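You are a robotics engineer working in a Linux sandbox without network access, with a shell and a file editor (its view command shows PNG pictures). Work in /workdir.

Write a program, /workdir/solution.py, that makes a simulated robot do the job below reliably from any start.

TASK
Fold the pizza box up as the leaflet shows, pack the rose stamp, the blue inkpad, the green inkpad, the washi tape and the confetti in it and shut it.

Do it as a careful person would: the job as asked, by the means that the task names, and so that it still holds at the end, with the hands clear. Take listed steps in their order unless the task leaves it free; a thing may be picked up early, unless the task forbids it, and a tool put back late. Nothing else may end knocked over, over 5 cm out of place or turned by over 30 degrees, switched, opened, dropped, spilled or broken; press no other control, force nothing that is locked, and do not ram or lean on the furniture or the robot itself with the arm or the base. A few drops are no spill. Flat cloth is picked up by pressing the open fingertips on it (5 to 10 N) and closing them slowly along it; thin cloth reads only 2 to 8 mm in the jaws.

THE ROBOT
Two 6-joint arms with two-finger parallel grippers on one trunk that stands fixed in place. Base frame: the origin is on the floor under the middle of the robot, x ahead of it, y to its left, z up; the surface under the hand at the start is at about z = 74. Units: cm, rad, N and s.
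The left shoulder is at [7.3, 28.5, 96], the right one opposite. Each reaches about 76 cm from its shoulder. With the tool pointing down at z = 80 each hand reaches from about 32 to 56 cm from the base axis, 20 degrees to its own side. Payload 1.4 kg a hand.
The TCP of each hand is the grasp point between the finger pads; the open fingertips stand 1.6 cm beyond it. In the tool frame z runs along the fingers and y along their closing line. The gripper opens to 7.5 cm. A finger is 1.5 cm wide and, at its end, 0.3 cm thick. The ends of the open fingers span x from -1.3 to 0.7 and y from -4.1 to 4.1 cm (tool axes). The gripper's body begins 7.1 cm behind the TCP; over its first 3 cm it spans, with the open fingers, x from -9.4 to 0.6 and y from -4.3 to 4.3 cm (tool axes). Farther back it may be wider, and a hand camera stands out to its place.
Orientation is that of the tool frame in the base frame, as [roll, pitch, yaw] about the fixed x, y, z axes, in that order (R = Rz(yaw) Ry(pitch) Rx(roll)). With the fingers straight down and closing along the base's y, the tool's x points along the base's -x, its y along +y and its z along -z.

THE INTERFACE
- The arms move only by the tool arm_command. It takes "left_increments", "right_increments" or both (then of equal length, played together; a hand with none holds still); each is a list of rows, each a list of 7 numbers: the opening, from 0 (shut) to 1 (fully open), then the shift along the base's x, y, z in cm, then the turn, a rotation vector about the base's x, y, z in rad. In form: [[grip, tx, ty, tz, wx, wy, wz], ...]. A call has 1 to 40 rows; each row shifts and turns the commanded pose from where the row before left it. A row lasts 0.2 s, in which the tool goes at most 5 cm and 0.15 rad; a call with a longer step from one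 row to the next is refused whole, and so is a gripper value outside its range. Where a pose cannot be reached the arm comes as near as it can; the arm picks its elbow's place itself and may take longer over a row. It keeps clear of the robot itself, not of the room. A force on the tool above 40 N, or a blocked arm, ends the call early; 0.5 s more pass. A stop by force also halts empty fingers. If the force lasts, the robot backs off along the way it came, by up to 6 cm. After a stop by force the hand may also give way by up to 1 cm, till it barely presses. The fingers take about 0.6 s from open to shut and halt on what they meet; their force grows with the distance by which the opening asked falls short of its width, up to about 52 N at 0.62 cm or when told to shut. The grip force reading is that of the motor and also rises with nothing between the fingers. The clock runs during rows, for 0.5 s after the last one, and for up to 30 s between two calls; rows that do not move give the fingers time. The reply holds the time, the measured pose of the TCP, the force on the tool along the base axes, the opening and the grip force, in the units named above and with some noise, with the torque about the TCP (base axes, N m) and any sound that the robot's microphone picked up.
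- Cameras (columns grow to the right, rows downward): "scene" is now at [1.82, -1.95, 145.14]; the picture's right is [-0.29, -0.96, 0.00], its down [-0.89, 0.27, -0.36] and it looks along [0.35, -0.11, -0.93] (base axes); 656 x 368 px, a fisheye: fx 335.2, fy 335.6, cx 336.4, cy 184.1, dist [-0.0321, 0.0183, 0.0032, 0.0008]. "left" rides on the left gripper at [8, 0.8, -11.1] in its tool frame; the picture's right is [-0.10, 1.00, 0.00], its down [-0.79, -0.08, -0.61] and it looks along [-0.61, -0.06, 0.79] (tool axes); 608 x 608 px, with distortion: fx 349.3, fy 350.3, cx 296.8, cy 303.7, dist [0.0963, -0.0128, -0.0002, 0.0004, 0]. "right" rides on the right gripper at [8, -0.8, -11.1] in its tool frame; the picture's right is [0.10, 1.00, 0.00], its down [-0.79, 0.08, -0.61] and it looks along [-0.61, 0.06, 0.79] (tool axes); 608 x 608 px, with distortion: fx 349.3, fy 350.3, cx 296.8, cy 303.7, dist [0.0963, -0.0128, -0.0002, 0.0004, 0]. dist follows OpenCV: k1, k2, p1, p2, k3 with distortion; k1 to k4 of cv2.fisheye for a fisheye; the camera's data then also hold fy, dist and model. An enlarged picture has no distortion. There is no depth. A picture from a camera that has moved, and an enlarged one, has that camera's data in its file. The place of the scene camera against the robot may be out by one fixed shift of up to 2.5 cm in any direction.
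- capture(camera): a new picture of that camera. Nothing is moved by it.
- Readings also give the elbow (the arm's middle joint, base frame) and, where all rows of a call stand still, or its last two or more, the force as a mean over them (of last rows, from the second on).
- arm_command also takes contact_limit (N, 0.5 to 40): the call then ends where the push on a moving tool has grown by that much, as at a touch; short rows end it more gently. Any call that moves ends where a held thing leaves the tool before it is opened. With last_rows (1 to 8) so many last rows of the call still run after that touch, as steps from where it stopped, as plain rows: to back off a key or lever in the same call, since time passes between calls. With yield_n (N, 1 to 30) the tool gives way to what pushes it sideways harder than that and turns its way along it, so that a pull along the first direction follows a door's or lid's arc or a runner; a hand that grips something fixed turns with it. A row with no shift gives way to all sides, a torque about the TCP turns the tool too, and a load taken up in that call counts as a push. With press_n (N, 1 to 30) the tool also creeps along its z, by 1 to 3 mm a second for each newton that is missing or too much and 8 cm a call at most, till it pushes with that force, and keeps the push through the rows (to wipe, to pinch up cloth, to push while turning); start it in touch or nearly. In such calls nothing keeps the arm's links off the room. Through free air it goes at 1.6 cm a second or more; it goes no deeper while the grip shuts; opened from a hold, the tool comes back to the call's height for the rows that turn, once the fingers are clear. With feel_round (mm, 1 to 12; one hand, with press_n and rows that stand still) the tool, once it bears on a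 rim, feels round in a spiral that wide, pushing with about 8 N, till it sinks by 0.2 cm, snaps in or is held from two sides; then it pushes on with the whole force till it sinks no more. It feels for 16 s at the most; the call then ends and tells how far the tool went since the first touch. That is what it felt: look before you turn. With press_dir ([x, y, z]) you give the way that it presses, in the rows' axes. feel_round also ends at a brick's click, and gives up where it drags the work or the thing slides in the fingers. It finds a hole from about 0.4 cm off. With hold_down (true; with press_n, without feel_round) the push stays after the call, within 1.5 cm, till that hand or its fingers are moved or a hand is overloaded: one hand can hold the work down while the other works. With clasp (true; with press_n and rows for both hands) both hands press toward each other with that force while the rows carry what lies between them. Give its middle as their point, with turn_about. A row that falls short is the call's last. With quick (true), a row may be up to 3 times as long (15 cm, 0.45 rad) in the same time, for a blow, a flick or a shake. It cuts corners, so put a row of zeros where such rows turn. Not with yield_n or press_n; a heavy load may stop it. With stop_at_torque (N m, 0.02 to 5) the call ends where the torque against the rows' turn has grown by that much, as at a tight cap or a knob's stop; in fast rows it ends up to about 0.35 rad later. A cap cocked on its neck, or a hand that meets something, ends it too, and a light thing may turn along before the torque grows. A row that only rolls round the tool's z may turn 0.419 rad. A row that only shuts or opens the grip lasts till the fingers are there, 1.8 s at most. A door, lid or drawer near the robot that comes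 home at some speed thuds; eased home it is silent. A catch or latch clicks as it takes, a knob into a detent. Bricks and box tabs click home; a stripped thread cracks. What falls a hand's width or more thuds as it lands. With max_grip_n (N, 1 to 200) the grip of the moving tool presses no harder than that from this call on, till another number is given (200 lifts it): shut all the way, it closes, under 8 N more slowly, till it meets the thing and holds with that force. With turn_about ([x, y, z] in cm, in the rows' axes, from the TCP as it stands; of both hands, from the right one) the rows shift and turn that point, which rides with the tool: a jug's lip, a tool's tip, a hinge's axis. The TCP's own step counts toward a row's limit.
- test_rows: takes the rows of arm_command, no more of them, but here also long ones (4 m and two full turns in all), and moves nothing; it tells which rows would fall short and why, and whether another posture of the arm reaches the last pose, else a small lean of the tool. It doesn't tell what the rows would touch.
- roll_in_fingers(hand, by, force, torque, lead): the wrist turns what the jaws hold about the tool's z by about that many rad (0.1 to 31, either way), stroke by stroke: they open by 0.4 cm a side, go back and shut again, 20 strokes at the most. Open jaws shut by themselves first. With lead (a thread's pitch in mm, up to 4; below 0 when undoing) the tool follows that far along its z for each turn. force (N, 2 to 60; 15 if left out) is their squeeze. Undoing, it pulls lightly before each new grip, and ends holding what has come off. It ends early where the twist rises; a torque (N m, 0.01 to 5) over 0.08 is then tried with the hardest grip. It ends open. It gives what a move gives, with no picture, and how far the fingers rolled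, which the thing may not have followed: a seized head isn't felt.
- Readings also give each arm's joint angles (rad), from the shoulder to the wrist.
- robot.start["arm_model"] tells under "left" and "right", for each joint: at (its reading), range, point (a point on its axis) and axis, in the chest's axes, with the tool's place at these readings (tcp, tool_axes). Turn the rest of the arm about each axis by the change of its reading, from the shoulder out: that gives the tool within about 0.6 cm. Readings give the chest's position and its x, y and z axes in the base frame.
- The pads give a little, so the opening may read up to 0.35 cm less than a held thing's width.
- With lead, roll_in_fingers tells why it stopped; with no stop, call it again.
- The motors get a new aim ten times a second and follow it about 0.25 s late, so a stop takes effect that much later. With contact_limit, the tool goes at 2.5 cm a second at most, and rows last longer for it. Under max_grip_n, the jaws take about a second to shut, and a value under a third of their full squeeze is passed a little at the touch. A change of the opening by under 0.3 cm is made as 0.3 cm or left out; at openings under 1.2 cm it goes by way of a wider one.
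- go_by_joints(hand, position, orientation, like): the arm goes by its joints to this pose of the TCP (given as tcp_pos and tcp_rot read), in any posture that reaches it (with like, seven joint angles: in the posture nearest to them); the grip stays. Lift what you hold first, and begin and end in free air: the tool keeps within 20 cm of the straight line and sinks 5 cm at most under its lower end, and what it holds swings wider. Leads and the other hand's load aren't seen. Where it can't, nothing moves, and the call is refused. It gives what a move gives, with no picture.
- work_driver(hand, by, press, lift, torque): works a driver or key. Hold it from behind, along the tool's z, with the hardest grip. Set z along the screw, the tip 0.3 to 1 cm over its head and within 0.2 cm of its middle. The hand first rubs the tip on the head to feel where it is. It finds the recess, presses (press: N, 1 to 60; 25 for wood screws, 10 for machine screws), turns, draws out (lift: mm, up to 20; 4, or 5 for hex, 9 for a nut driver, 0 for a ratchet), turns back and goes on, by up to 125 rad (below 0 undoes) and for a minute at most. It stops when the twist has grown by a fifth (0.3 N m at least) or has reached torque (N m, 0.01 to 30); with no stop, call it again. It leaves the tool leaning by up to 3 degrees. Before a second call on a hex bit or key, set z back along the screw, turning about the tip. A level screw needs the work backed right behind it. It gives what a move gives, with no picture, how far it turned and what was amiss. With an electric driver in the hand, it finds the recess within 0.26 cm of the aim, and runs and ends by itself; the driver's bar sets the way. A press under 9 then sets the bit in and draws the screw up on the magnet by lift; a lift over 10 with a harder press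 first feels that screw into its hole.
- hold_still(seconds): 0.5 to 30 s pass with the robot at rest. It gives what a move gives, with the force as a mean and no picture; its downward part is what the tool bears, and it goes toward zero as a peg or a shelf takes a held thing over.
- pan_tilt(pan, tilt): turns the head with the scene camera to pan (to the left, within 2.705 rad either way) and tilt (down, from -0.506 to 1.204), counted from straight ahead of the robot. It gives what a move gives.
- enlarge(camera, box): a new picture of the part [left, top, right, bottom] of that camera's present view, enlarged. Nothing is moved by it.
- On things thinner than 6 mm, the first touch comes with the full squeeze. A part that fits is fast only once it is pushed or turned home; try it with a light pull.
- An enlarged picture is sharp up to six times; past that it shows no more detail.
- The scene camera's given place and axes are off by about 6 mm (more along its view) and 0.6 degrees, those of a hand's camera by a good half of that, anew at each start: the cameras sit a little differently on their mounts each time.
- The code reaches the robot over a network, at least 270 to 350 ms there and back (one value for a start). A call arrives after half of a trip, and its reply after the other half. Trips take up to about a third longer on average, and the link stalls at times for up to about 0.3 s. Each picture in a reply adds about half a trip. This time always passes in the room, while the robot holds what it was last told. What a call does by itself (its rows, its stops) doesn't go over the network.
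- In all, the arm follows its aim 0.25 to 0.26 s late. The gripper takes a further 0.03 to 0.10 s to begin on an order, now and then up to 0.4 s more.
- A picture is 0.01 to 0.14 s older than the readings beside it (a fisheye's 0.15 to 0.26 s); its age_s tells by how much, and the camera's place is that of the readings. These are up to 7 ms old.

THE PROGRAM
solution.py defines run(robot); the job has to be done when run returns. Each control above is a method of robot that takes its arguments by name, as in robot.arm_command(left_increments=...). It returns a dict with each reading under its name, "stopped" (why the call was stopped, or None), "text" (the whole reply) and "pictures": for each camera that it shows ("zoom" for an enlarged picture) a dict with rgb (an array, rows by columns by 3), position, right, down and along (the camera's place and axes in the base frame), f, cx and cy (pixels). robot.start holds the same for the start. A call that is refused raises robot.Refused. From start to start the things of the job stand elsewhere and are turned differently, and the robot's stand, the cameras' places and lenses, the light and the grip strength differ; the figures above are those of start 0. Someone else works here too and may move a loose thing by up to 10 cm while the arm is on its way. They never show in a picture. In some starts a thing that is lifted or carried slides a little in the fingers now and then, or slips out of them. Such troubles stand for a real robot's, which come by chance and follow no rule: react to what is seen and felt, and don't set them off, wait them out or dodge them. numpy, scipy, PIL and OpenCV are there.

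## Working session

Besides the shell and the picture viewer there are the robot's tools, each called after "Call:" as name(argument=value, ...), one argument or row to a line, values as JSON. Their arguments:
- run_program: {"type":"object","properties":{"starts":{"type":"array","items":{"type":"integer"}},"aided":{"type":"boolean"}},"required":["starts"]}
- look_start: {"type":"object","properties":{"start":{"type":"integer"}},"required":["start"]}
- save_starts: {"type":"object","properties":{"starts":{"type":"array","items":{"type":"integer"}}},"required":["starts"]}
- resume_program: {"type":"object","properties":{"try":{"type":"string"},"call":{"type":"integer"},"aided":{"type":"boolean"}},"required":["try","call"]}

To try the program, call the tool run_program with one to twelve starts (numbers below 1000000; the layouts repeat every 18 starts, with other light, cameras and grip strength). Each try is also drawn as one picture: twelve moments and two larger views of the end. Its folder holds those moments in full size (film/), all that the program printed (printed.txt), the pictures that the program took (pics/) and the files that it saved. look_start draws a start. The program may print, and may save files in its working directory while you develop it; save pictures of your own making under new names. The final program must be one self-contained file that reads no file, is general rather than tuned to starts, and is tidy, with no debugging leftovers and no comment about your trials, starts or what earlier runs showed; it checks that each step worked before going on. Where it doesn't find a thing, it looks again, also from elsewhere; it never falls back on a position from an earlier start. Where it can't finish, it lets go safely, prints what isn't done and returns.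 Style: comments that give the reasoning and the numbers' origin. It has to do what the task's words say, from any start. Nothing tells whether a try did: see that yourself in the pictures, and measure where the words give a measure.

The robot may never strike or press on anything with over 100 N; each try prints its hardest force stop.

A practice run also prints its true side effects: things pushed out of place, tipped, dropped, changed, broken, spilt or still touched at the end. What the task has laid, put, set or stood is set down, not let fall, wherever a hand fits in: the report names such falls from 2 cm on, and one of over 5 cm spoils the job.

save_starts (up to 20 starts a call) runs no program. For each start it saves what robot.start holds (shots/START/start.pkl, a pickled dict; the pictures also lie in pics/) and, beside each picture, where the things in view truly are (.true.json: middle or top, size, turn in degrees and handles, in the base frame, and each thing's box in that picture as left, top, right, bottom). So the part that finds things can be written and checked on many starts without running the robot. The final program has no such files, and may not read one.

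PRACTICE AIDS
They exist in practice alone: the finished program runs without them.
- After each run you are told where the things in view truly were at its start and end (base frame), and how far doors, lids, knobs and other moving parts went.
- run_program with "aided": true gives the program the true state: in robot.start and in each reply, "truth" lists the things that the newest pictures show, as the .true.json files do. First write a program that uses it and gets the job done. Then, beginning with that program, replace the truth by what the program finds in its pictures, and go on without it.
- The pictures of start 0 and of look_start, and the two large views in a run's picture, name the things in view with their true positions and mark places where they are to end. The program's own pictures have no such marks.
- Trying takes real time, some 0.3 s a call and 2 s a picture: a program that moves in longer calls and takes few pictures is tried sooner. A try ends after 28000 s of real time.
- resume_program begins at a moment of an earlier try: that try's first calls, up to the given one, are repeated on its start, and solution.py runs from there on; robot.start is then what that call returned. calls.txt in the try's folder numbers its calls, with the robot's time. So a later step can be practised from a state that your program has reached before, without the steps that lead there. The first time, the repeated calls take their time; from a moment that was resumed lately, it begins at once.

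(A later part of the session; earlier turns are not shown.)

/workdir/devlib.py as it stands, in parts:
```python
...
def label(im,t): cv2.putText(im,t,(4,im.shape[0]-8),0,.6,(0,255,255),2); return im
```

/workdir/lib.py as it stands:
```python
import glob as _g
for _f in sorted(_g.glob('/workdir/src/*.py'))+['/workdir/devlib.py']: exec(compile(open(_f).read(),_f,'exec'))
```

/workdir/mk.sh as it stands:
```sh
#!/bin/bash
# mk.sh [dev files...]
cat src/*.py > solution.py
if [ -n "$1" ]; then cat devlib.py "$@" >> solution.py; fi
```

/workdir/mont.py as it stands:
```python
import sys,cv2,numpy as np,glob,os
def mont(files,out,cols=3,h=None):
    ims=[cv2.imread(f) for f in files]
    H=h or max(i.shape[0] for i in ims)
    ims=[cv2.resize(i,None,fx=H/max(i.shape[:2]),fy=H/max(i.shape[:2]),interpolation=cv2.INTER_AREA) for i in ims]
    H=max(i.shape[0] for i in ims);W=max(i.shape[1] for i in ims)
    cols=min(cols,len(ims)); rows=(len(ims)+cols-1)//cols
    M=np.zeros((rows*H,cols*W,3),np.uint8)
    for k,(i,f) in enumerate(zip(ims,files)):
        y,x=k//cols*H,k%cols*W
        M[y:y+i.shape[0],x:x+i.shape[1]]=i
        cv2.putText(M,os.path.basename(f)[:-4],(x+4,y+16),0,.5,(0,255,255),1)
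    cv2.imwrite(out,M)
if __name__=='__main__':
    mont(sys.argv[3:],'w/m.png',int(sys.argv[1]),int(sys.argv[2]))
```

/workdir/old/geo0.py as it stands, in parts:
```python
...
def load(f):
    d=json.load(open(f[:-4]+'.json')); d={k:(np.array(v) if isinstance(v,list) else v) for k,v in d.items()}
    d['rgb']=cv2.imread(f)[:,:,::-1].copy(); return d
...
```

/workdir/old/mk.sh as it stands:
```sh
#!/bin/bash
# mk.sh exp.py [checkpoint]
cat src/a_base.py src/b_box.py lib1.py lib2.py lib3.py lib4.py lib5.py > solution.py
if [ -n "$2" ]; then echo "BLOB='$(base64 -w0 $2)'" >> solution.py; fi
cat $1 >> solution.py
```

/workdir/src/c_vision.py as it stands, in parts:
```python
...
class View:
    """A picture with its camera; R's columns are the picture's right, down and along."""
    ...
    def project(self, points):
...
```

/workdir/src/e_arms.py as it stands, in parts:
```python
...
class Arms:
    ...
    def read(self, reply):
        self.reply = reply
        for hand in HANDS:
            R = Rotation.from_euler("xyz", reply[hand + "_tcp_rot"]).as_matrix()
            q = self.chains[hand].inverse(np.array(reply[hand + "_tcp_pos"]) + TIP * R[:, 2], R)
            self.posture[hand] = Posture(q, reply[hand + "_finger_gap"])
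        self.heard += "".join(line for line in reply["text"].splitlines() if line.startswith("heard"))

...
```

```bash
cd /workdir && ./mk.sh x1.py && tail -8 solution.py && python3 -c "import ast;ast.parse(open('solution.py').read())" && cat old/lib4.py old/lib5.py
```

```text
def label(im,t): cv2.putText(im,t,(4,im.shape[0]-8),0,.6,(0,255,255),2); return im
def run(robot):
    j=Eyes(robot); j.belief.put_box([40,15,0]); j.park(*HANDS)
    j.read(robot.pan_tilt(pan=0.15,tilt=1.1)); j.read(robot.hold_still(seconds=.5))
    ok=j.find_box(180); B=j.belief
    print(ok,np.round(B.fit),B.place*[1,1,57.3],B.x[3:6])
    z=robot.enlarge(camera='scene',box=[int(x) for x in np.r_[j.head.project([62,6,75]),j.head.project([26,-34,75])].clip(0,[655,367,655,367])])
    pickle.dump(dict(start={k:v for k,v in robot.start.items() if k!='pictures'},head=j.head.__dict__,x=B.x,P=B.P,zoom=z['pictures']['zoom'],truth=z['truth']+robot.start['truth'],post={h:tuple(p) for h,p in j.posture.items()}),open('sv.pkl','wb'))
HINGE={'left side':((-8.13,0),(-1,0),5.17),'right side':((8.13,0),(1,0),5.17),'left lid wing':((-7.66,20.4),(-1,0),4.49),'right lid wing':((7.66,20.4),(1,0),4.49),'lid flap':((0,25.4),(0,1),4.55),'inner wall':((0,-12.23),(0,-1),5.67)}
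def ang(b,name):
    T=truth(b.last); 
    if name not in T: return np.nan
    return T[name]['now']+(T['wall top']['now'] if name=='inner wall' and 'wall top' in T else 0)
class Nip:
    """x inward from the crease, z up"""
    def __init__(s,b,h,name,side=None,Tmax=.5):
        s.b,s.h,s.name=b,h,name; s.update(); s.L=HINGE[name][2]
        best=[]
        for s.side in ([1,-1] if side is None else [side]):
            w=0
            for T in (0,Tmax):
                tip,R=s.pose(T,7.4,1,0); ch=b.chain[h]; q,m=ch.inverse(tip-1.6*R[:,2],R,np.r_[b.q(h)[:3],1.2,1.5,0]*[1,1,1,1,1,1] if 0 else np.r_[b.q(h)[:5],0]); w+=m*10+abs(q[5])*.1
            best.append((w,s.side))
        s.side=min(best)[1]; print(name,best)
    def update(s):
        c,B=box(s.b); o,out,_=HINGE[s.name]; s.o=c+B@np.r_[o,0]; s.inw=-B@np.r_[out,0]; s.al=np.cross(UP,s.inw)
    def pose(s,T,gap,x,z):
        """pose of the middle of the tips, with the inner tip's pad edge at x,z"""
        R=frame(-UP*np.cos(T)-s.inw*np.sin(T),s.al*s.side); yo=-s.inw*np.cos(T)+UP*np.sin(T)
        return s.o+s.inw*x+UP*z+yo*gap/2+.3*R[:,0],R
    def pt(s,T,gap,x,z,N=0,g=None):
        tip,R=s.pose(T,gap,x,z); F=-N*UP; yo=-s.inw*np.cos(T)+UP*np.sin(T)
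        return tip,R,(gap/7.5 if g is None else g),np.r_[F,np.cross(-yo*gap/2,F)]
    def state(s):
        t,R=s.b.true(s.h); gap=s.b.last[s.h+'_finger_gap']; T=np.arcsin(-R[:,2]@s.inw); yo=-s.inw*np.cos(T)+UP*np.sin(T); p=t-yo*gap/2-s.o
        return T,gap,p@s.inw,p[2]
    def say(s,tag):
        T,gap,x,z=s.state(); b=s.b
        print(f'  {tag}: T {np.degrees(T):.0f} gap {gap:.2f} x {x:.2f} z {z:.2f} Fz {b.force(s.h)[2]:.0f} G {b.last[s.h+"_finger_force"]:.0f}',tstr(b.last))
    def grip(s,g,G=200,hold=3): s.b.play({s.h:([s.b.qcmd(s.h)],[g])},kw=dict(max_grip_n=G),hold=hold)
    def hover(s,x=1.3,T=0,z=7,look=True):
        s.b.path(s.h,[s.pt(T,7.4,x,z)],kw=dict(max_grip_n=200))
        if look: s.b.cap(s.h); s.update()
    def land(s,a,N=15,T=-.03,touch=False):
        b=s.b
        b.path(s.h,[s.pt(T,7.4,a,1.2)],step=2)
        if touch:
            b.path(s.h,[s.pt(T,7.4,a,.16,4)],hold=1); b.local[s.h][2]-=s.state()[3]-.16; print('  local',b.local[s.h])
        b.path(s.h,[s.pt(T,7.4,a,.16,N)],hold=1)
    def leave(s,T,gap,x,z=.16):
        b=s.b; b.path(s.h,[s.pt(T,gap,x,z+.5,0,b.grip[s.h])]); s.grip(1)
        b.path(s.h,[s.pt(T/2,7.4,x,7)])
    def lift(s,a=1.3,N=15,G=8,Tm=27,touch=False):
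        b=s.b; s.hover(a); s.land(a,N,touch=touch); s.grip(0,G,5); s.say('shut'); T,gap,x,z=s.state()
        b.path(s.h,[s.pt(np.radians(t),gap,x,.16,N,0) for t in np.linspace(0,Tm,5)]); s.say('tilt')
        s.leave(np.radians(Tm),gap,x); s.say('free')
    def stand(s,th0,G=12,Tm=27,a=.5):
        b=s.b; s.hover(a); s.land(a,2); s.grip(0,G,5); s.say('shut'); T,gap,x,z=s.state()
        hh=s.L*np.sin(np.radians(th0))-.1
        def P(th,T=0):
            th=np.radians(th); r=s.L-hh/np.sin(th-T); g=hh/np.tan(th-T)+.1
            return s.pt(T,max(g,0),-r*np.cos(th)+.1,r*np.sin(th)+.1,2,0)
        b.path(s.h,[P(t) for t in np.linspace(th0+3,45,6)],step=1); s.say('45')
        b.path(s.h,[P(t) for t in (52,60,70,80,89)],step=1); s.say('90')
        b.path(s.h,[P(89+t,np.radians(t)) for t in np.linspace(5,Tm,5)],step=1); s.say('over')
        b.path(s.h,[P(89+t,np.radians(t)) for t in np.linspace(Tm,-10,4)],step=2); s.grip(1); b.path(s.h,[s.pt(0,7.4,3,8)]); s.say('free')
    def nip(s,a,g1,Tm=27,N=12):
        b=s.b; T=np.radians(Tm); s.hover(a,0,8)
        b.path(s.h,[s.pt(0,7.4,a,1.2),s.pt(T,7.4,a,.8),s.pt(T,7.4,a,.3,N)],step=2,hold=1); s.say('land')
        gs=np.linspace(7.4,g1,12)[1:]
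        b.path(s.h,[s.pt(T,g,a,.3,N) for g in gs],kw=dict(max_grip_n=20),hold=2); s.say('nip')
        b.path(s.h,[s.pt(T,g,a,.3,N) for g in np.linspace(g1,7.4,6)[1:]]+[s.pt(T,7.4,a,1),s.pt(0,7.4,a,2),s.pt(0,7.4,a,8)]); s.say('free')
    def out(s,T,gap,x,z,g=None,F=(0,0)):
        """row with the outer tip's pad edge at x,z; F=(inward, up) on that tip"""
        tip,R=s.pose(T,gap,x+gap*np.cos(T),z-gap*np.sin(T)); Fw=F[0]*s.inw+F[1]*UP; yo=-s.inw*np.cos(T)+UP*np.sin(T)
        return tip,R,(gap/7.5 if g is None else g),np.r_[Fw,np.cross(yo*gap/2,Fw)]
    def fold(s,th0,top=165,T0=-20,Tm=45,move=None):
        b=s.b; r=np.radians; L=s.L
        hh=min(2.0,(L*np.sin(r(th0))-.2)/np.cos(r(T0)))
        def P(th,T,gap,back=0,g=None,F=(0,0)):
            th,T=r(th),r(T); x=-L*np.cos(th)-hh*np.sin(T)-back*np.cos(T); z=L*np.sin(th)+.08-hh*np.cos(T)+max(0,back*np.sin(T))
            return s.out(T,gap,x,z,g,F)
        p=P(th0,T0,6,1); b.path(s.h,[(p[0]+5*UP,)+p[1:]],kw=dict(max_grip_n=200)); b.cap(s.h); s.update()
        b.path(s.h,[P(th0,T0,6,1),P(th0,T0,hh/np.tan(r(th0-T0))+.8,.2)],step=1.5); s.say('astride')
        pts=[]
        for psi in np.linspace(th0-T0,62,4)[:4 if th0-T0<62 else 0]: pts.append(P(psi+T0,T0,hh/np.tan(r(psi))+.2))
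        b.path(s.h,pts+[P(78+T0,T0,.5,g=0),P(90+T0,T0,.16,g=0)],step=1,hold=3); s.say('pinched')
        b.path(s.h,[P(90+T,T,.16,g=0) for T in np.linspace(T0,0,3)[1:]]); s.say('90')
        if move is not None:
            s.o=s.o+move; b.path(s.h,[P(90,0,.16,g=0)],step=1.5); s.say('moved')
        b.path(s.h,[P(90+T,T,.16,g=0,F=(0,-1)) for T in np.linspace(0,Tm,5)[1:]]); s.say('over')
        rad=L-hh
        def Q(th,T,gap,f=0): return s.out(r(T),gap,-rad*np.cos(r(th))-.1*np.sin(r(th)),.08+rad*np.sin(r(th))-.1*np.cos(r(th)),F=(0,-f))
        b.path(s.h,[Q(92+Tm,Tm,1.3,5),Q(150,25,2.2,6)]); s.say('press1')
        b.path(s.h,[Q(top,5,3,7)],hold=2); s.say('press2'); b.cap(s.h)
        b.path(s.h,[Q(150,3,3.5,3),Q(130,0,4),Q(110,0,4),Q(90,0,4),Q(65,0,4)],step=1.5); s.say('back')
        p=Q(65,0,4); b.path(s.h,[(p[0]+5*UP,)+p[1:]]); s.say('free')

    def P(s,th,T,gap,hh,back=0,g=None,F=(0,0),up=0):
        th,T=np.radians(th),np.radians(T); L=s.L
        x=-L*np.cos(th)-(hh-up)*np.sin(T)-back*np.cos(T); z=L*np.sin(th)+.08-(hh-up)*np.cos(T)+back*np.sin(T)
        return s.out(T,gap,x,max(z,.25),g,F)
    def pinch(s,th0,T0,G=40):
        b=s.b; r=np.radians
        hh=s.hh=min(2.0,(s.L*np.sin(r(th0))-.3)/np.cos(r(T0)))
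        b.path(s.h,[s.P(th0,T0,6,hh,1,up=hh+2.5)],kw=dict(max_grip_n=G)); b.cap(s.h); s.update()
        b.path(s.h,[s.P(th0,T0,6,hh,1,up=hh+.5),s.P(th0,T0,6,hh,1),s.P(th0,T0,hh/np.tan(r(th0-T0))+1.2,hh,.4)],step=1.5); s.say('astride')
        pts=[s.P(psi+T0,T0,hh/np.tan(r(psi))+.2,hh) for psi in np.linspace(th0-T0,62,4)[:4 if th0-T0<62 else 0]]
        b.path(s.h,pts+[s.P(78+T0,T0,.5,hh,g=0),s.P(90+T0,T0,.16,hh,g=0)],step=1,hold=3); s.say('pinched'); s.T=T0
    def tilt(s,T,hold=0):
        n=int(abs(T-s.T)//10+1); s.b.path(s.h,[s.P(90+t,t,.16,s.hh,g=0) for t in np.linspace(s.T,T,n+1)[1:]],hold=hold); s.T=T; s.say('tilt')
    def release(s,away=True):
        s.b.path(s.h,[s.P(90+s.T,s.T,4,s.hh,2)],hold=2); s.say('open')
        if away: s.b.path(s.h,[s.P(90+s.T,s.T,4,s.hh,2,up=5)]); s.say('away')
def resync(b,h):
    p,R=b.meas(h); b.last=b.r.go_by_joints(hand=h,position=[float(x) for x in p+UP*.5],orientation=[float(x) for x in b.last[h+'_tcp_rot']]); b.cmd[h]=(p+UP*.5,R); b.rep(h,'resync')
def best_pose(b,h,tip,cands):
    ch=b.chain[h]
    for R in cands:
        q,m=ch.inverse(tip-1.6*R[:,2],R,np.array([0,.7,1.2,.8,1.57,0]))
        if m<.05 and (q>ch.low+[.1,.1,.35,.15,.1,.1]).all() and (q<ch.high-.12).all(): return R
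    print('no pose',h,tip); return cands[-1]
def hold(b,h,u,v,top,x,N=10,leans=(20,25,30,35,40,45),g=0):
    c,B=box(b); tip=c+B@[u,v,.16]; d=unit(B@np.r_[top,0])
    R=best_pose(b,h,tip,[frame(-UP*np.cos(t)-d*np.sin(t),B@np.r_[x,0]) for t in np.radians(leans)])
    b.path(h,[(tip+UP*9,R,g,(0,0,0)),(tip+UP*1,R,g,(0,0,0))]); b.path(h,[(tip,R,g,(0,0,-3))],step=.4,hold=1)
    b.local[h][2]-=np.clip(b.true(h)[0][2]-74.2,-1,1); b.path(h,[(tip,R,g,(0,0,-N))],hold=1); b.rep(h,'hold'); return tip,R
def unhold(b,h,tip,R): b.path(h,[(tip,R,b.grip[h],(0,0,0)),(tip+UP*9,R,b.grip[h],(0,0,0))])
def support(R,n,depth):
    pts=np.array([(x,y,0) for x in (-1.3-.7*depth,.7) for y in (-.3-.25*depth,.3+.25*depth)])
    return (pts@R.T@n).max()
def ear(b,su,sv,top,xdir,h='left',rad=4.2,depth=2):
    nm=('left ' if su<0 else 'right '); side=ang(b,nm+'side'); name=nm+('front' if sv<0 else 'back')+' ear'
    c,B=box(b); R=frame(-UP,B@np.r_[xdir,0]); key='ear'+('F' if sv<0 else 'B')+('L' if su<0 else 'R')
    def P(e,back=0,F=0):
        Rr,t=panel_frames({key:e,'side'+key[-1]:side+(90-side)*min(1,max(0,e)/30)})[key]
        p=c+B@(Rr@[su*13.1,sv*(6.78+rad),.08]+t); n=B@Rr[:,2]; n[2]=0; n=unit(n)
        p=p-n*(support(R,n,depth)+.08+back); p[2]=74+5.1-depth
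        return p,R,0,n*F
    e0=ang(b,name); e0=0 if np.isnan(e0) else e0
    p=P(e0,1); b.path(h,[(p[0]+UP*5,)+p[1:],p]); 
    b.path(h,[P(e,0,.5+e/100) for e in np.linspace(e0+10,top,9)],step=1.5,hold=1); print(' ear',tstr(b.last))
    b.path(h,[P(e) for e in np.linspace(top-20,top*.6-20,4)],step=2); p=P(top*.6-20); b.path(h,[(p[0]+UP*5,)+p[1:]]); print(' free',tstr(b.last))
def feasible(b,h,poses):
    ch=b.chain[h]; q=np.array([0,.7,1.2,.8,1.57,0]); worst=9
    for p in poses:
        q,m=ch.inverse(p[0]-1.6*p[1][:,2],p[1],q); worst=min(worst,-m if m>.05 else min((q-ch.low-[0,0,.25,0,0,0]).min(),(ch.high-q).min()))
    return worst
def ear(b,su,sv,top,h='left',depth=2):
    name=('left ' if su<0 else 'right ')+('front' if sv<0 else 'back')+' ear'
    def P(e,sx,gap=0,up=0,M=0):
        t=np.radians(e); d=B@[-su*np.sin(t),sv*np.cos(t),0]; rad=4.6 if sx>0 else 4.0
        return c+B@[su*8.13,sv*6.78,5.1-depth+up]+d*rad,frame(-UP,d*sx),gap/7.5,np.r_[0,0,0,0,0,su*sv*M]
    c,B=box(b)
    opts=[(feasible(b,h,[P(e,sx) for e in np.linspace(e0,top,6)]),e0,sx) for e0 in (0,12,24) for sx in (-1,1)]
    _,e0,sx=next((o for o in opts if o[0]>.12),max(opts)); print(name,np.round(opts,2).tolist(),e0,sx)
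    def A(gap,up): p=P(0,sx,gap,up); return (p[0],P(e0,sx)[1],p[2],p[3])
    b.path(h,[A(6,6)],kw=dict(max_grip_n=200)); b.cap(h); c,B=box(b)
    b.path(h,[A(6,3),A(6,0)],step=2); b.path(h,[P(e0,sx,0)],hold=4); print(' pinch',b.last[h+'_finger_gap'],tstr(b.last))
    b.path(h,[P(e,sx,M=10+e/8) for e in np.linspace(e0+10,top,9)],hold=1); print(' rolled',b.last[h+'_finger_gap'],tstr(b.last))
    e=min(top*.6-8,90); b.path(h,[P(x,sx) for x in np.linspace(top-10,e,4)]); b.path(h,[P(e,sx,3.5)],hold=2); b.path(h,[P(e,sx,3.5,7)]); print(' free',tstr(b.last))
def look(b,cam='scene'):
    r=b.r.capture(camera=cam); b.last=b.last|{'truth':r['truth']}; b.log.append(dict(cmd=dict(b.cmd),rep={k:v for k,v in b.last.items() if k!='pictures'},cam=cam,pic=r['pictures'][cam]))
HINGE['front wall']=((0,-7.06),(0,-1),5.17)
def dvec(phi): phi=np.radians(phi); return np.array([-np.cos(phi),np.sin(phi)])
def nvec(phi): phi=np.radians(phi); return np.array([np.sin(phi),np.cos(phi)])
def flap_pt(f,a,r): return np.array([0,.08])+5.17*dvec(f)+.58*dvec(f+a/2)+r*dvec(f+a)-.08*nvec(f+a)
def two(n,inner,outer,Fi=(0,0),Fo=(0,0),g=None):
    d=np.array(inner)-outer; gap=np.hypot(*d); T=-np.arctan2(d[1],d[0]); tip,R=n.pose(T,gap,*inner)
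    W=lambda f:f[0]*n.inw+f[1]*UP
    return tip,R,(gap/7.5 if g is None else g),np.r_[W(Fi)+W(Fo),np.cross(W(d/2),W(Fi)-W(Fo))]
def flatten(n,a=5.2,N=14,rr=3.2,top=150,forces=(3,6,10),G=40):
    b=n.b; h=n.h; r=np.radians
    def Q(th,rr,N,F=0):
        o=rr*dvec(th)-.08*nvec(th)+[0,.08]; f=F*nvec(th)
        return two(n,np.array([a,.3]),o,(-f[0],-N),f)
    T0=r(8)
    b.path(h,[n.pt(T0,7.4,a,7)],kw=dict(max_grip_n=G)); b.cap(h); n.update()
    b.path(h,[n.pt(T0,7.4,a,1.5)],step=2); b.path(h,[n.pt(T0,7.4,a,.2,4)],step=.4,hold=1); b.local[h][2]-=n.state()[3]-.2
    b.path(h,[n.pt(T0,7.4,a,.2,N)],hold=1); n.say('land')
    b.path(h,[n.pt(r(t),g,a,.25,N) for t,g in ((14,6.9),(22,6.4),(29,5.8))]+[Q(120,rr,N),Q(138,rr,N,1)],hold=1); n.say('up')
    for F in forces:
        b.path(h,[Q(top,rr,N-4,F)],hold=2); n.say(str(F))
    b.path(h,[Q(th,rr,N) for th in (140,120)]+[n.pt(r(t),g,a,.25,N) for t,g in ((25,5.6),(15,6.8),(8,7.4))]); n.say('back')
    b.path(h,[n.pt(T0,7.4,a,1),n.pt(T0,7.4,a,7)]); n.say('free')

def front_lift(b):
    n=Nip(b,'right','front wall',side=1); r=np.radians
    def Pd(f,a,s,T,F=(0,0)):
        beta=90+T; E=flap_pt(f,a,5.09)
        p=E-s*dvec(beta) if f+a<beta else flap_pt(f,a,5.09-s)
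        return n.out(r(T),3,p[0],max(p[1],.05),None,F)
    T=r(-8); gap=3; F=4; b.local['right']=np.r_[-.7*n.inw[:2],0]
    b.path('right',[n.out(T,gap,-12.5,4)]); b.cap('right'); n.update()
    b.path('right',[n.out(T,gap,-12.5,1.2)],step=2); b.path('right',[n.out(T,gap,-12.5,.1,F=(0,-4))],step=.4,hold=1)
    b.local['right'][2]-=n.state()[3]-.47
    def engage(): b.path('right',[n.out(T,gap,-12,.05,F=(0,-3)),n.out(T,gap,-10.84,.05,F=(7,-3))],step=.7,hold=1)
    def back(): b.path('right',[n.out(T,gap,-12.5,.5)],step=1.5); fsay(n,'back')
    engage(); b.path('right',[Pd(1,2,0,-8,(F,0)),Pd(5,8,0,-6,(F,0)),Pd(1,2,0,-8,(F-1,0))],step=.6); back()
    engage(); b.path('right',[Pd(1,4,0,-8,(F,0)),Pd(8,18,.2,-4,(F,0)),Pd(20,26,.2,0,(F-1,0)),Pd(40,28,.3,0,(1.5,0)),Pd(60,28,.4,0,(1.5,0))],step=1); fsay(n,'top')
    b.path('right',[Pd(40,28,.5,-10),Pd(20,15,.5,-25),n.out(r(-45),3,-14,3),n.out(r(-55),0,-12.5,2.5)]); fsay(n,'off'); b.cap('right')
def fsay(n,tag):
    b=n.b; T,gap,x,z=n.state(); F=b.force(n.h)
    print(f'{tag}: T {np.degrees(T):.0f} gap {gap:.2f} in {x:.2f} {z:.2f} out {x-gap*np.cos(T):.2f} {z+gap*np.sin(T):.2f} F {F@n.inw:.0f} {F[2]:.0f} G {b.last[n.h+"_finger_force"]:.0f}',tstr(b.last)[4:])
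def flat(n,a=5.0,N=14,rr=2.8,top=172,forces=((155,3),(172,5))):
    r=np.radians; h=n.h; b=n.b
    def Q(th,rr,N,F=0):
        o=rr*dvec(th)-.08*nvec(th)+[0,.08]; f=F*nvec(th)
        return two(n,np.array([a,.3]),o,(-f[0],-N),f)
    T0=r(8)
    b.path(h,[n.pt(T0,7.4,a,7)],kw=dict(max_grip_n=40)); b.cap(h); n.update()
    b.path(h,[n.pt(T0,7.4,a,1.5)],step=2); b.path(h,[n.pt(T0,7.4,a,.2,4)],step=.4,hold=1); b.local[h][2]-=n.state()[3]-.2
    b.path(h,[n.pt(T0,7.4,a,.2,N)],hold=1); n.say('land')
    b.path(h,[n.pt(r(t),g,a,.25,N) for t,g in ((14,6.9),(21,6.2),(27,5.5))]+[Q(120,rr,N),Q(138,rr,N,1)],hold=1); n.say('up')
    for th,F in forces:
        b.path(h,[Q(th,rr,N-6,F)],hold=2); n.say(str(F))
    b.path(h,[Q(th,rr,N) for th in (150,140,120)]+[n.pt(r(t),g,a,.25,N) for t,g in ((25,5.6),(15,6.8),(8,7.4))]); n.say('back')
    b.path(h,[n.pt(T0,7.4,a,1),n.pt(T0,7.4,a,7)]); n.say('free')
def lidpt(be,ga,s,off=0):
    """(v,z) of a point s along the lid, off on its inner side"""
    d=lambda a:np.array([np.cos(np.radians(a)),np.sin(np.radians(a))])
    return np.array([7.06,.08])+5.14*d(be)+s*d(be+ga)+off*d(be+ga+90)
def vpose(b,cB,u,vz,T,g,F=(0,0),sx=-1):
    c,B=cB; T=np.radians(T); R=frame(B@[0,np.sin(T),-np.cos(T)],B@[sx,0,0])
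    return c+B@np.r_[u,vz],R,g,B@np.r_[0,F]
def vpose(b,cB,u,vz,T,g,F=(0,0),sx=-1,lean=0):
    c,B=cB; T=np.radians(T); R=frame(B@[np.tan(np.radians(lean)),np.sin(T),-np.cos(T)],B@[sx,0,0])
    return c+B@np.r_[u,vz],R,g,B@np.r_[0,F]
def fl(be,ga,th,r,off=0): return lidpt(be,ga,13.2+r*np.cos(np.radians(th))-off*np.sin(np.radians(th)),r*np.sin(np.radians(th))+off*np.cos(np.radians(th)))
def vpose(b,cB,u,vz,T,g,F=(0,0),sx=-1,lean=0):
    c,B=cB; T=np.radians(T); l=np.radians(lean); R=frame(B@[np.sin(l),np.cos(l)*np.sin(T),-np.cos(l)*np.cos(T)],B@[sx*np.cos(l),sx*-np.sin(l)*np.sin(T),sx*np.sin(l)*np.cos(T)])
    return c+B@np.r_[u,vz],R,g,B@np.r_[0,F]
```

Call:
run_program(
  starts=[3],
  aided=true,
)

```text
start 3: the program ran to its end; ended at 8 s after 6 calls; force stops 0; side effects: none; picture: runs/056_start3/film.png
truly, at the start (base frame, cm): pizza box middle [44.4, 13.5, 74.1], turned 3.0 degrees; rose stamp middle [38.9, -25.3, 75.4], turned 50.0 degrees; blue inkpad middle [33.7, -20.4, 75.3], turned 42.0 degrees; green inkpad middle [38.7, -15.3, 75.3], turned 49.0 degrees; washi tape middle [43.9, -20.3, 75.3], turned 45.0 degrees; confetti middle [46.4, -28.0, 75.4], turned 45.0 degrees; pizza box left front ear middle [34.3, 3.2, 74.1], turned to -0.0 degrees (shut 90.0, open 0.0); gift goods tray middle [41.3, -22.9, 74.6], turned 45.0 degrees; pizza box left side middle [33.7, 12.8, 74.1], turned to -0.0 degrees (shut 90.0, open 0.0); pizza box front wall middle [45.0, 3.8, 74.1], turned to -0.0 degrees (shut 90.0, open 0.0); pizza box wall top middle [45.1, 1.0, 74.1], turned to -0.0 degrees (shut 90.0, open 0.0); pizza box inner wall middle [45.3, -1.8, 74.1], turned to -0.0 degrees (shut 90.0, open 0.0); pizza box left back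 ear middle [33.1, 22.4, 74.1], turned to 0.0 degrees (shut 90.0, open 0.0); folded cream t-shirt middle [56.2, -50.5, 77.1], turned -89.0 degrees; pizza box back wall middle [43.8, 23.1, 74.1], turned to -0.0 degrees (shut 90.0, open 0.0); folded cream t-shirt middle [56.5, -50.1, 75.0], turned -91.0 degrees
truly, at the end (base frame, cm): pizza box middle [44.4, 13.5, 74.1], turned 3.0 degrees; rose stamp middle [38.9, -25.3, 75.4], turned 50.0 degrees; pizza box inside top [44.4, 13.6, 74.2], turned 3.0 degrees; blue inkpad middle [33.7, -20.4, 75.3], turned 42.0 degrees; green inkpad middle [38.7, -15.3, 75.3], turned 49.0 degrees; washi tape middle [43.9, -20.3, 75.3], turned 45.0 degrees; confetti middle [46.4, -28.0, 75.4], turned 45.0 degrees; pizza box left lid wing middle [33.6, 32.0, 74.1], turned to 0.0 degrees (shut 90.0, open 0.0); pizza box lid flap middle [42.7, 41.0, 74.1], turned to 0.0 degrees (shut 90.0, open 0.0); pizza box lid middle [43.2, 32.3, 74.1], turned to 0.0 degrees (shut 90.0, open 0.0); folded cream t-shirt middle [56.2, -50.5, 77.1], turned -89.0 degrees; pizza box left back ear middle [33.1, 22.4, 74.1], turned to 0.0 degrees (shut 90.0, open 0.0); folded cream t-shirt middle [56.5, -50.1, 75.0], turned -91.0 degrees; gift goods tray middle [41.3, -22.9, 74.6], turned 45.0 degrees; pizza box right lid wing middle [52.9, 33.2, 74.1], turned to 0.0 degrees (shut 90.0, open 0.0); pizza box back wall middle [43.8, 23.1, 74.1], turned to -0.0 degrees (shut 90.0, open 0.0)
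truly, parts that move: pizza box left front ear turns from 90 (shut) to 0 (open) degrees: -0 at the start, -0 to -0 on the way, -0 at the end; pizza box left side turns from 90 (shut) to 0 (open) degrees: -0 at the start, -0 to -0 on the way, -0 at the end; pizza box front wall turns from 90 (shut) to 0 (open) degrees: -0 at the start, -0 to -0 on the way, -0 at the end; pizza box wall top turns from 90 (shut) to 0 (open) degrees: -0 at the start, -0 to -0 on the way, -0 at the end; pizza box inner wall turns from 90 (shut) to 0 (open) degrees: -0 at the start, -0 to -0 on the way, -0 at the end; pizza box left back ear turns from 90 (shut) to 0 (open) degrees: 0 at the start, 0 to 0 on the way, 0 at the end; pizza box back wall turns from 90 (shut) to 0 (open) degrees: -0 at the start, -0 to -0 on the way, -0 at the end; pizza box left lid wing turns from 90 (shut) to 0 (open) degrees: 0 at the start, 0 to 0 on the way, 0 at the end
True [272. 327.] [44.49 14.68  4.02] [0.31 0.12 0.5 ]
```

```bash
cd /workdir && ls runs/056_start3 runs/056_start3/pics && python3 mont.py 2 800 runs/056_start3/pics/*.png
```

```text
runs/056_start3:
calls.txt
film
film.png
pics
printed.txt
solution.py
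sv.pkl

runs/056_start3/pics:
000_left.json
000_left.png
000_right.json
000_right.png
000_scene.json
000_scene.png
005_scene.json
005_scene.png
006_zoom.json
006_zoom.png
007_zoom.json
007_zoom.png
```

View /workdir/w/m.png

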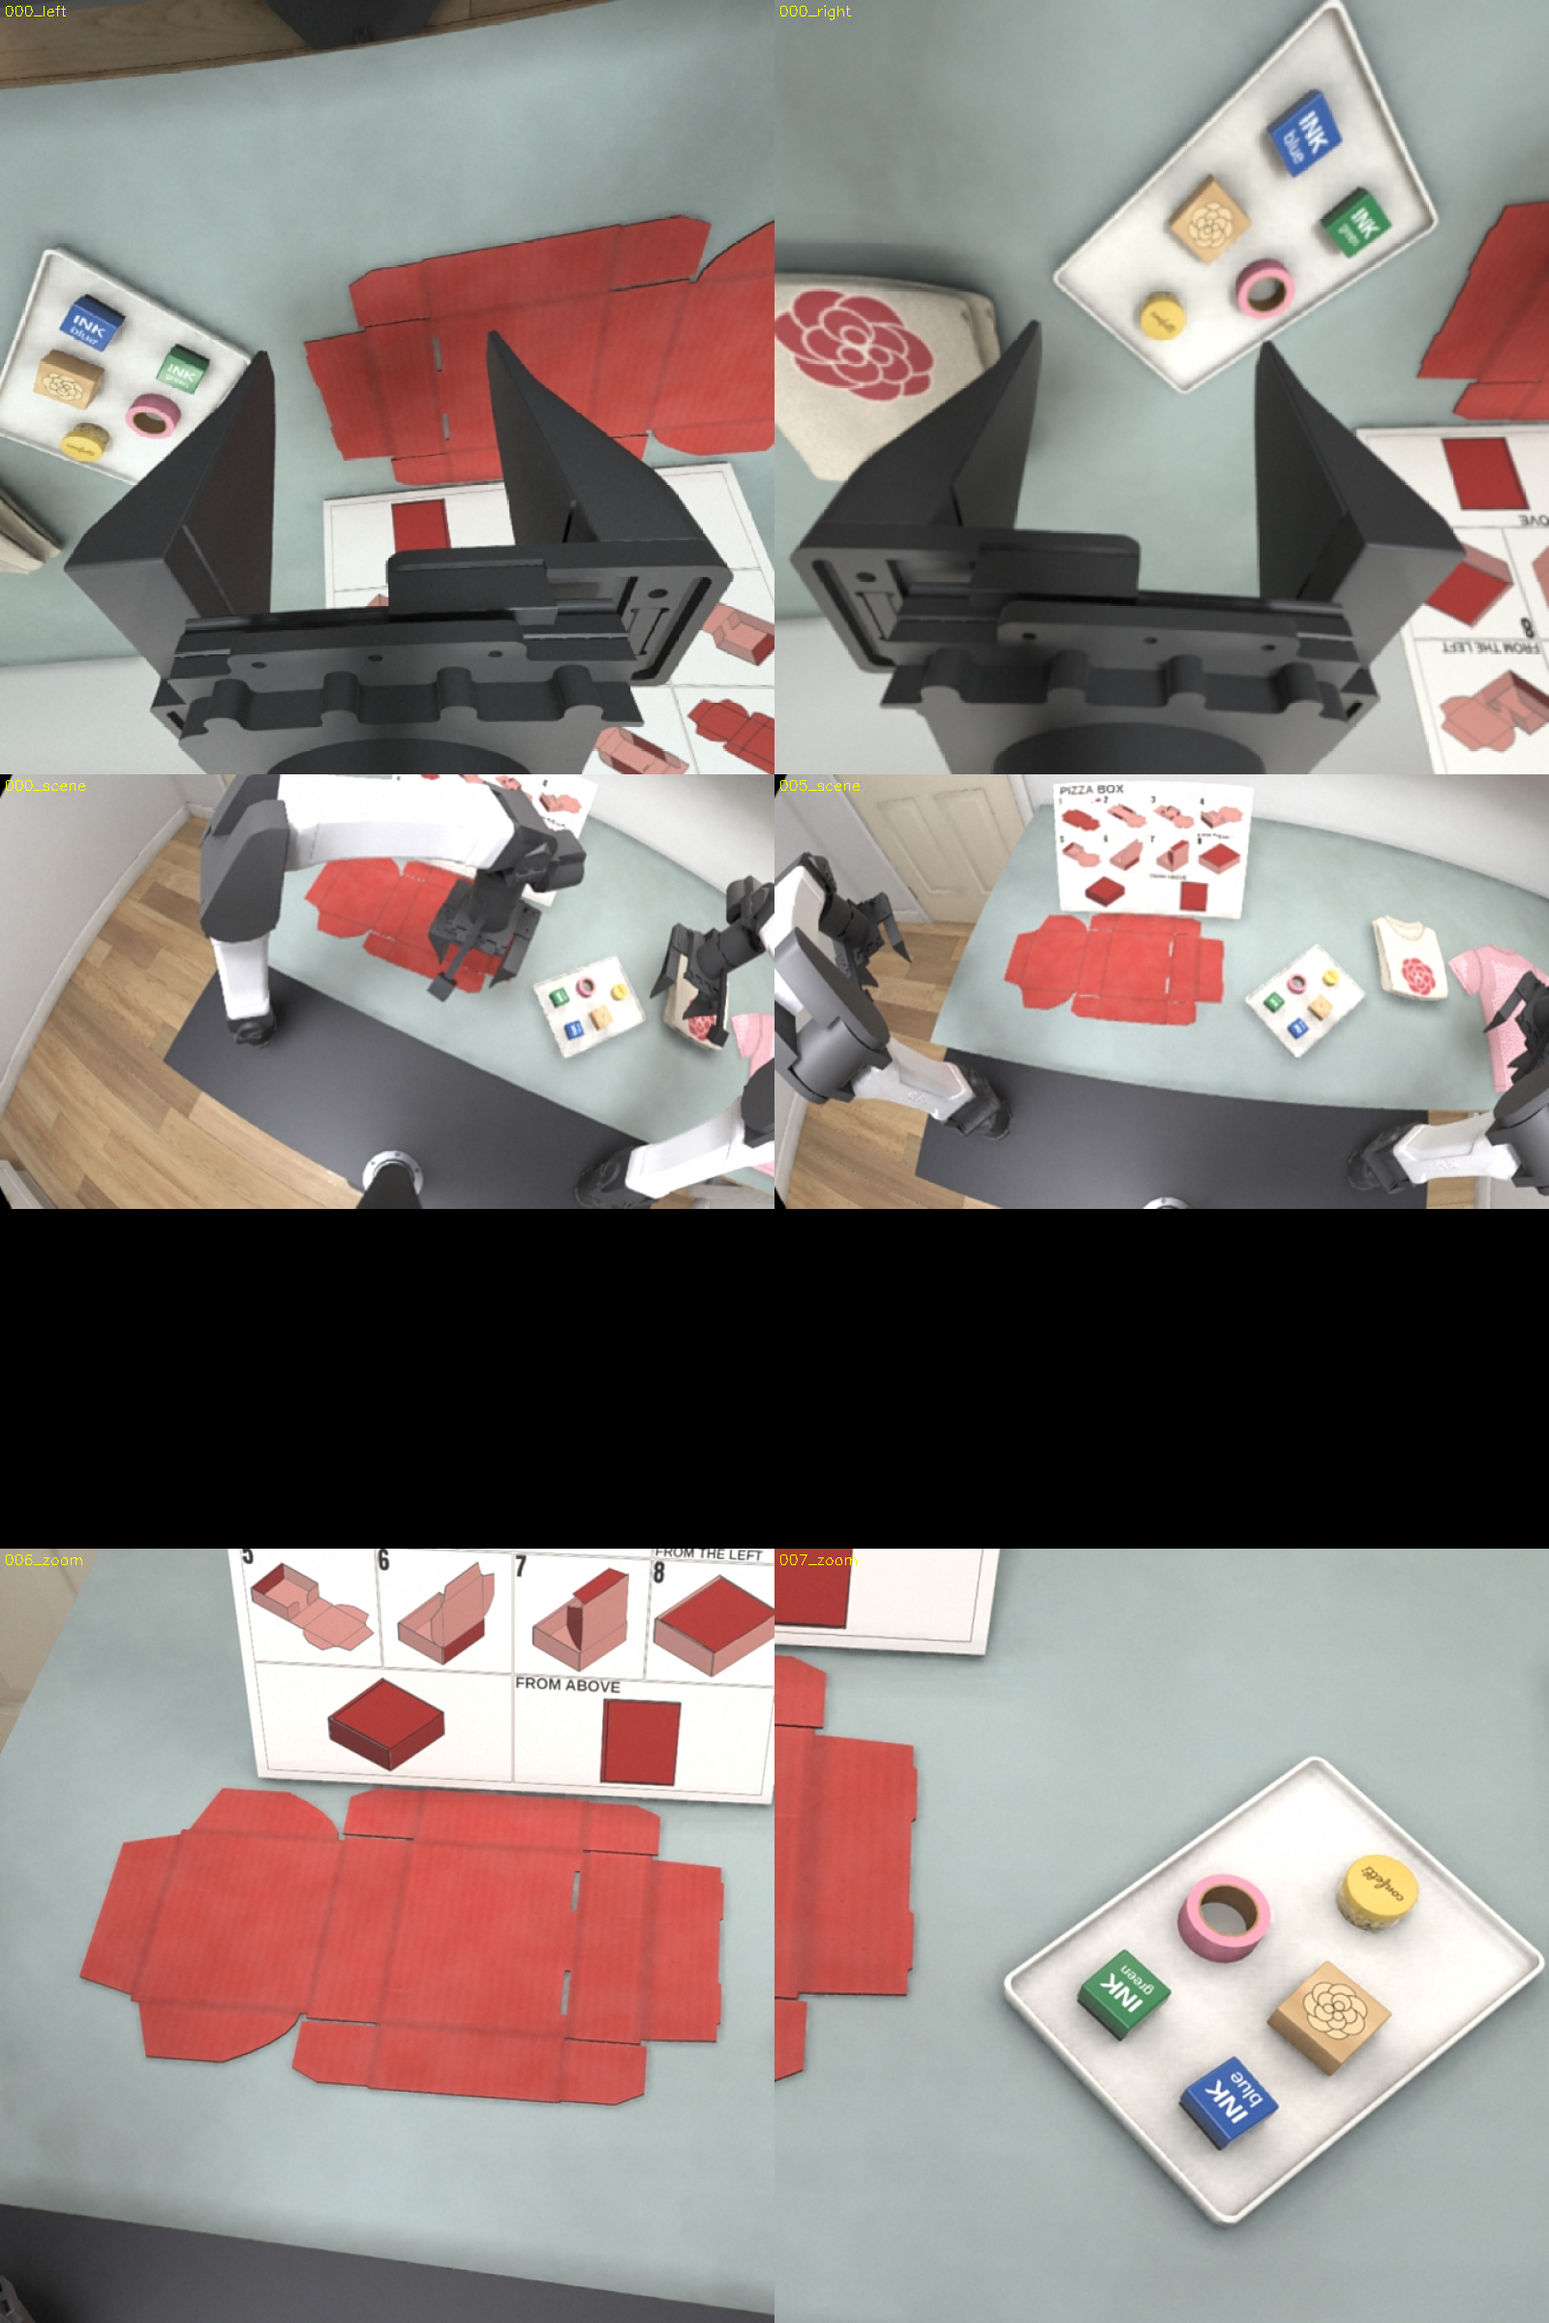

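```bash
cd /workdir && cat > t3.py <<'E'
from lib import *
from scipy.optimize import least_squares
d=pickle.load(open('runs/056_start3/sv.pkl','rb')); v=View.__new__(View); v.__dict__=d['head']
print({t['name'] for t in d['truth'] if 'pizza' not in t['name']})
rgb=v.rgb.astype(int); m=(rgb.min(2)>205)&(rgb.max(2)-rgb.min(2)<25)
lab,n=ndimage.label(m); k=lab[100,330]; mm=ndimage.binary_fill_holes(lab==k).astype(np.uint8)
c=max(cv2.findContours(mm,0,1)[0],key=cv2.contourArea); q=cv2.approxPolyDP(cv2.convexHull(c),6,True)[:,0]; print(q)
q=np.array([[243,116],[395,122],[405,10],[237,8]],float) if len(q)!=4 else q
q=q[np.argsort(np.arctan2(*(q-q.mean(0)).T[::-1]))].astype(float) # TL,TR,BR,BL
def cs(p):
    x,y,yaw,tilt,w,h=p; e=np.array([-np.sin(yaw),np.cos(yaw),0]); f=np.array([np.cos(yaw)*np.cos(tilt),np.sin(yaw)*np.cos(tilt),np.sin(tilt)]); o=np.array([x,y,74.2])
    return np.array([o+e*w/2+f*h,o-e*w/2+f*h,o-e*w/2,o+e*w/2])
r=least_squares(lambda p:(v.project(cs(p))-q).ravel(),[60,10,0,.5,35,35]); print(r.x,np.degrees(r.x[2:4]),r.fun); print(cs(r.x))
E
python3 t3.py
```

```text
{'confetti', 'rose stamp', 'gift goods tray', 'folded cream t-shirt', 'blue inkpad', 'washi tape', 'green inkpad'}
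[[626  65]
 [606  79]
 [394 122]
 [243 115]
 [214   0]
 [503   0]
 [571  23]]
[58.42 14.83  0.09  1.03 42.31 30.47] [ 5.31 59.07] [ 0.01 -0.09  0.02  0.09 -0.02 -0.09 -0.01  0.09]
[[ 72.05  37.35 100.34]
 [ 75.97  -4.78 100.34]
 [ 60.38  -6.23  74.2 ]
 [ 56.46  35.9   74.2 ]]
```

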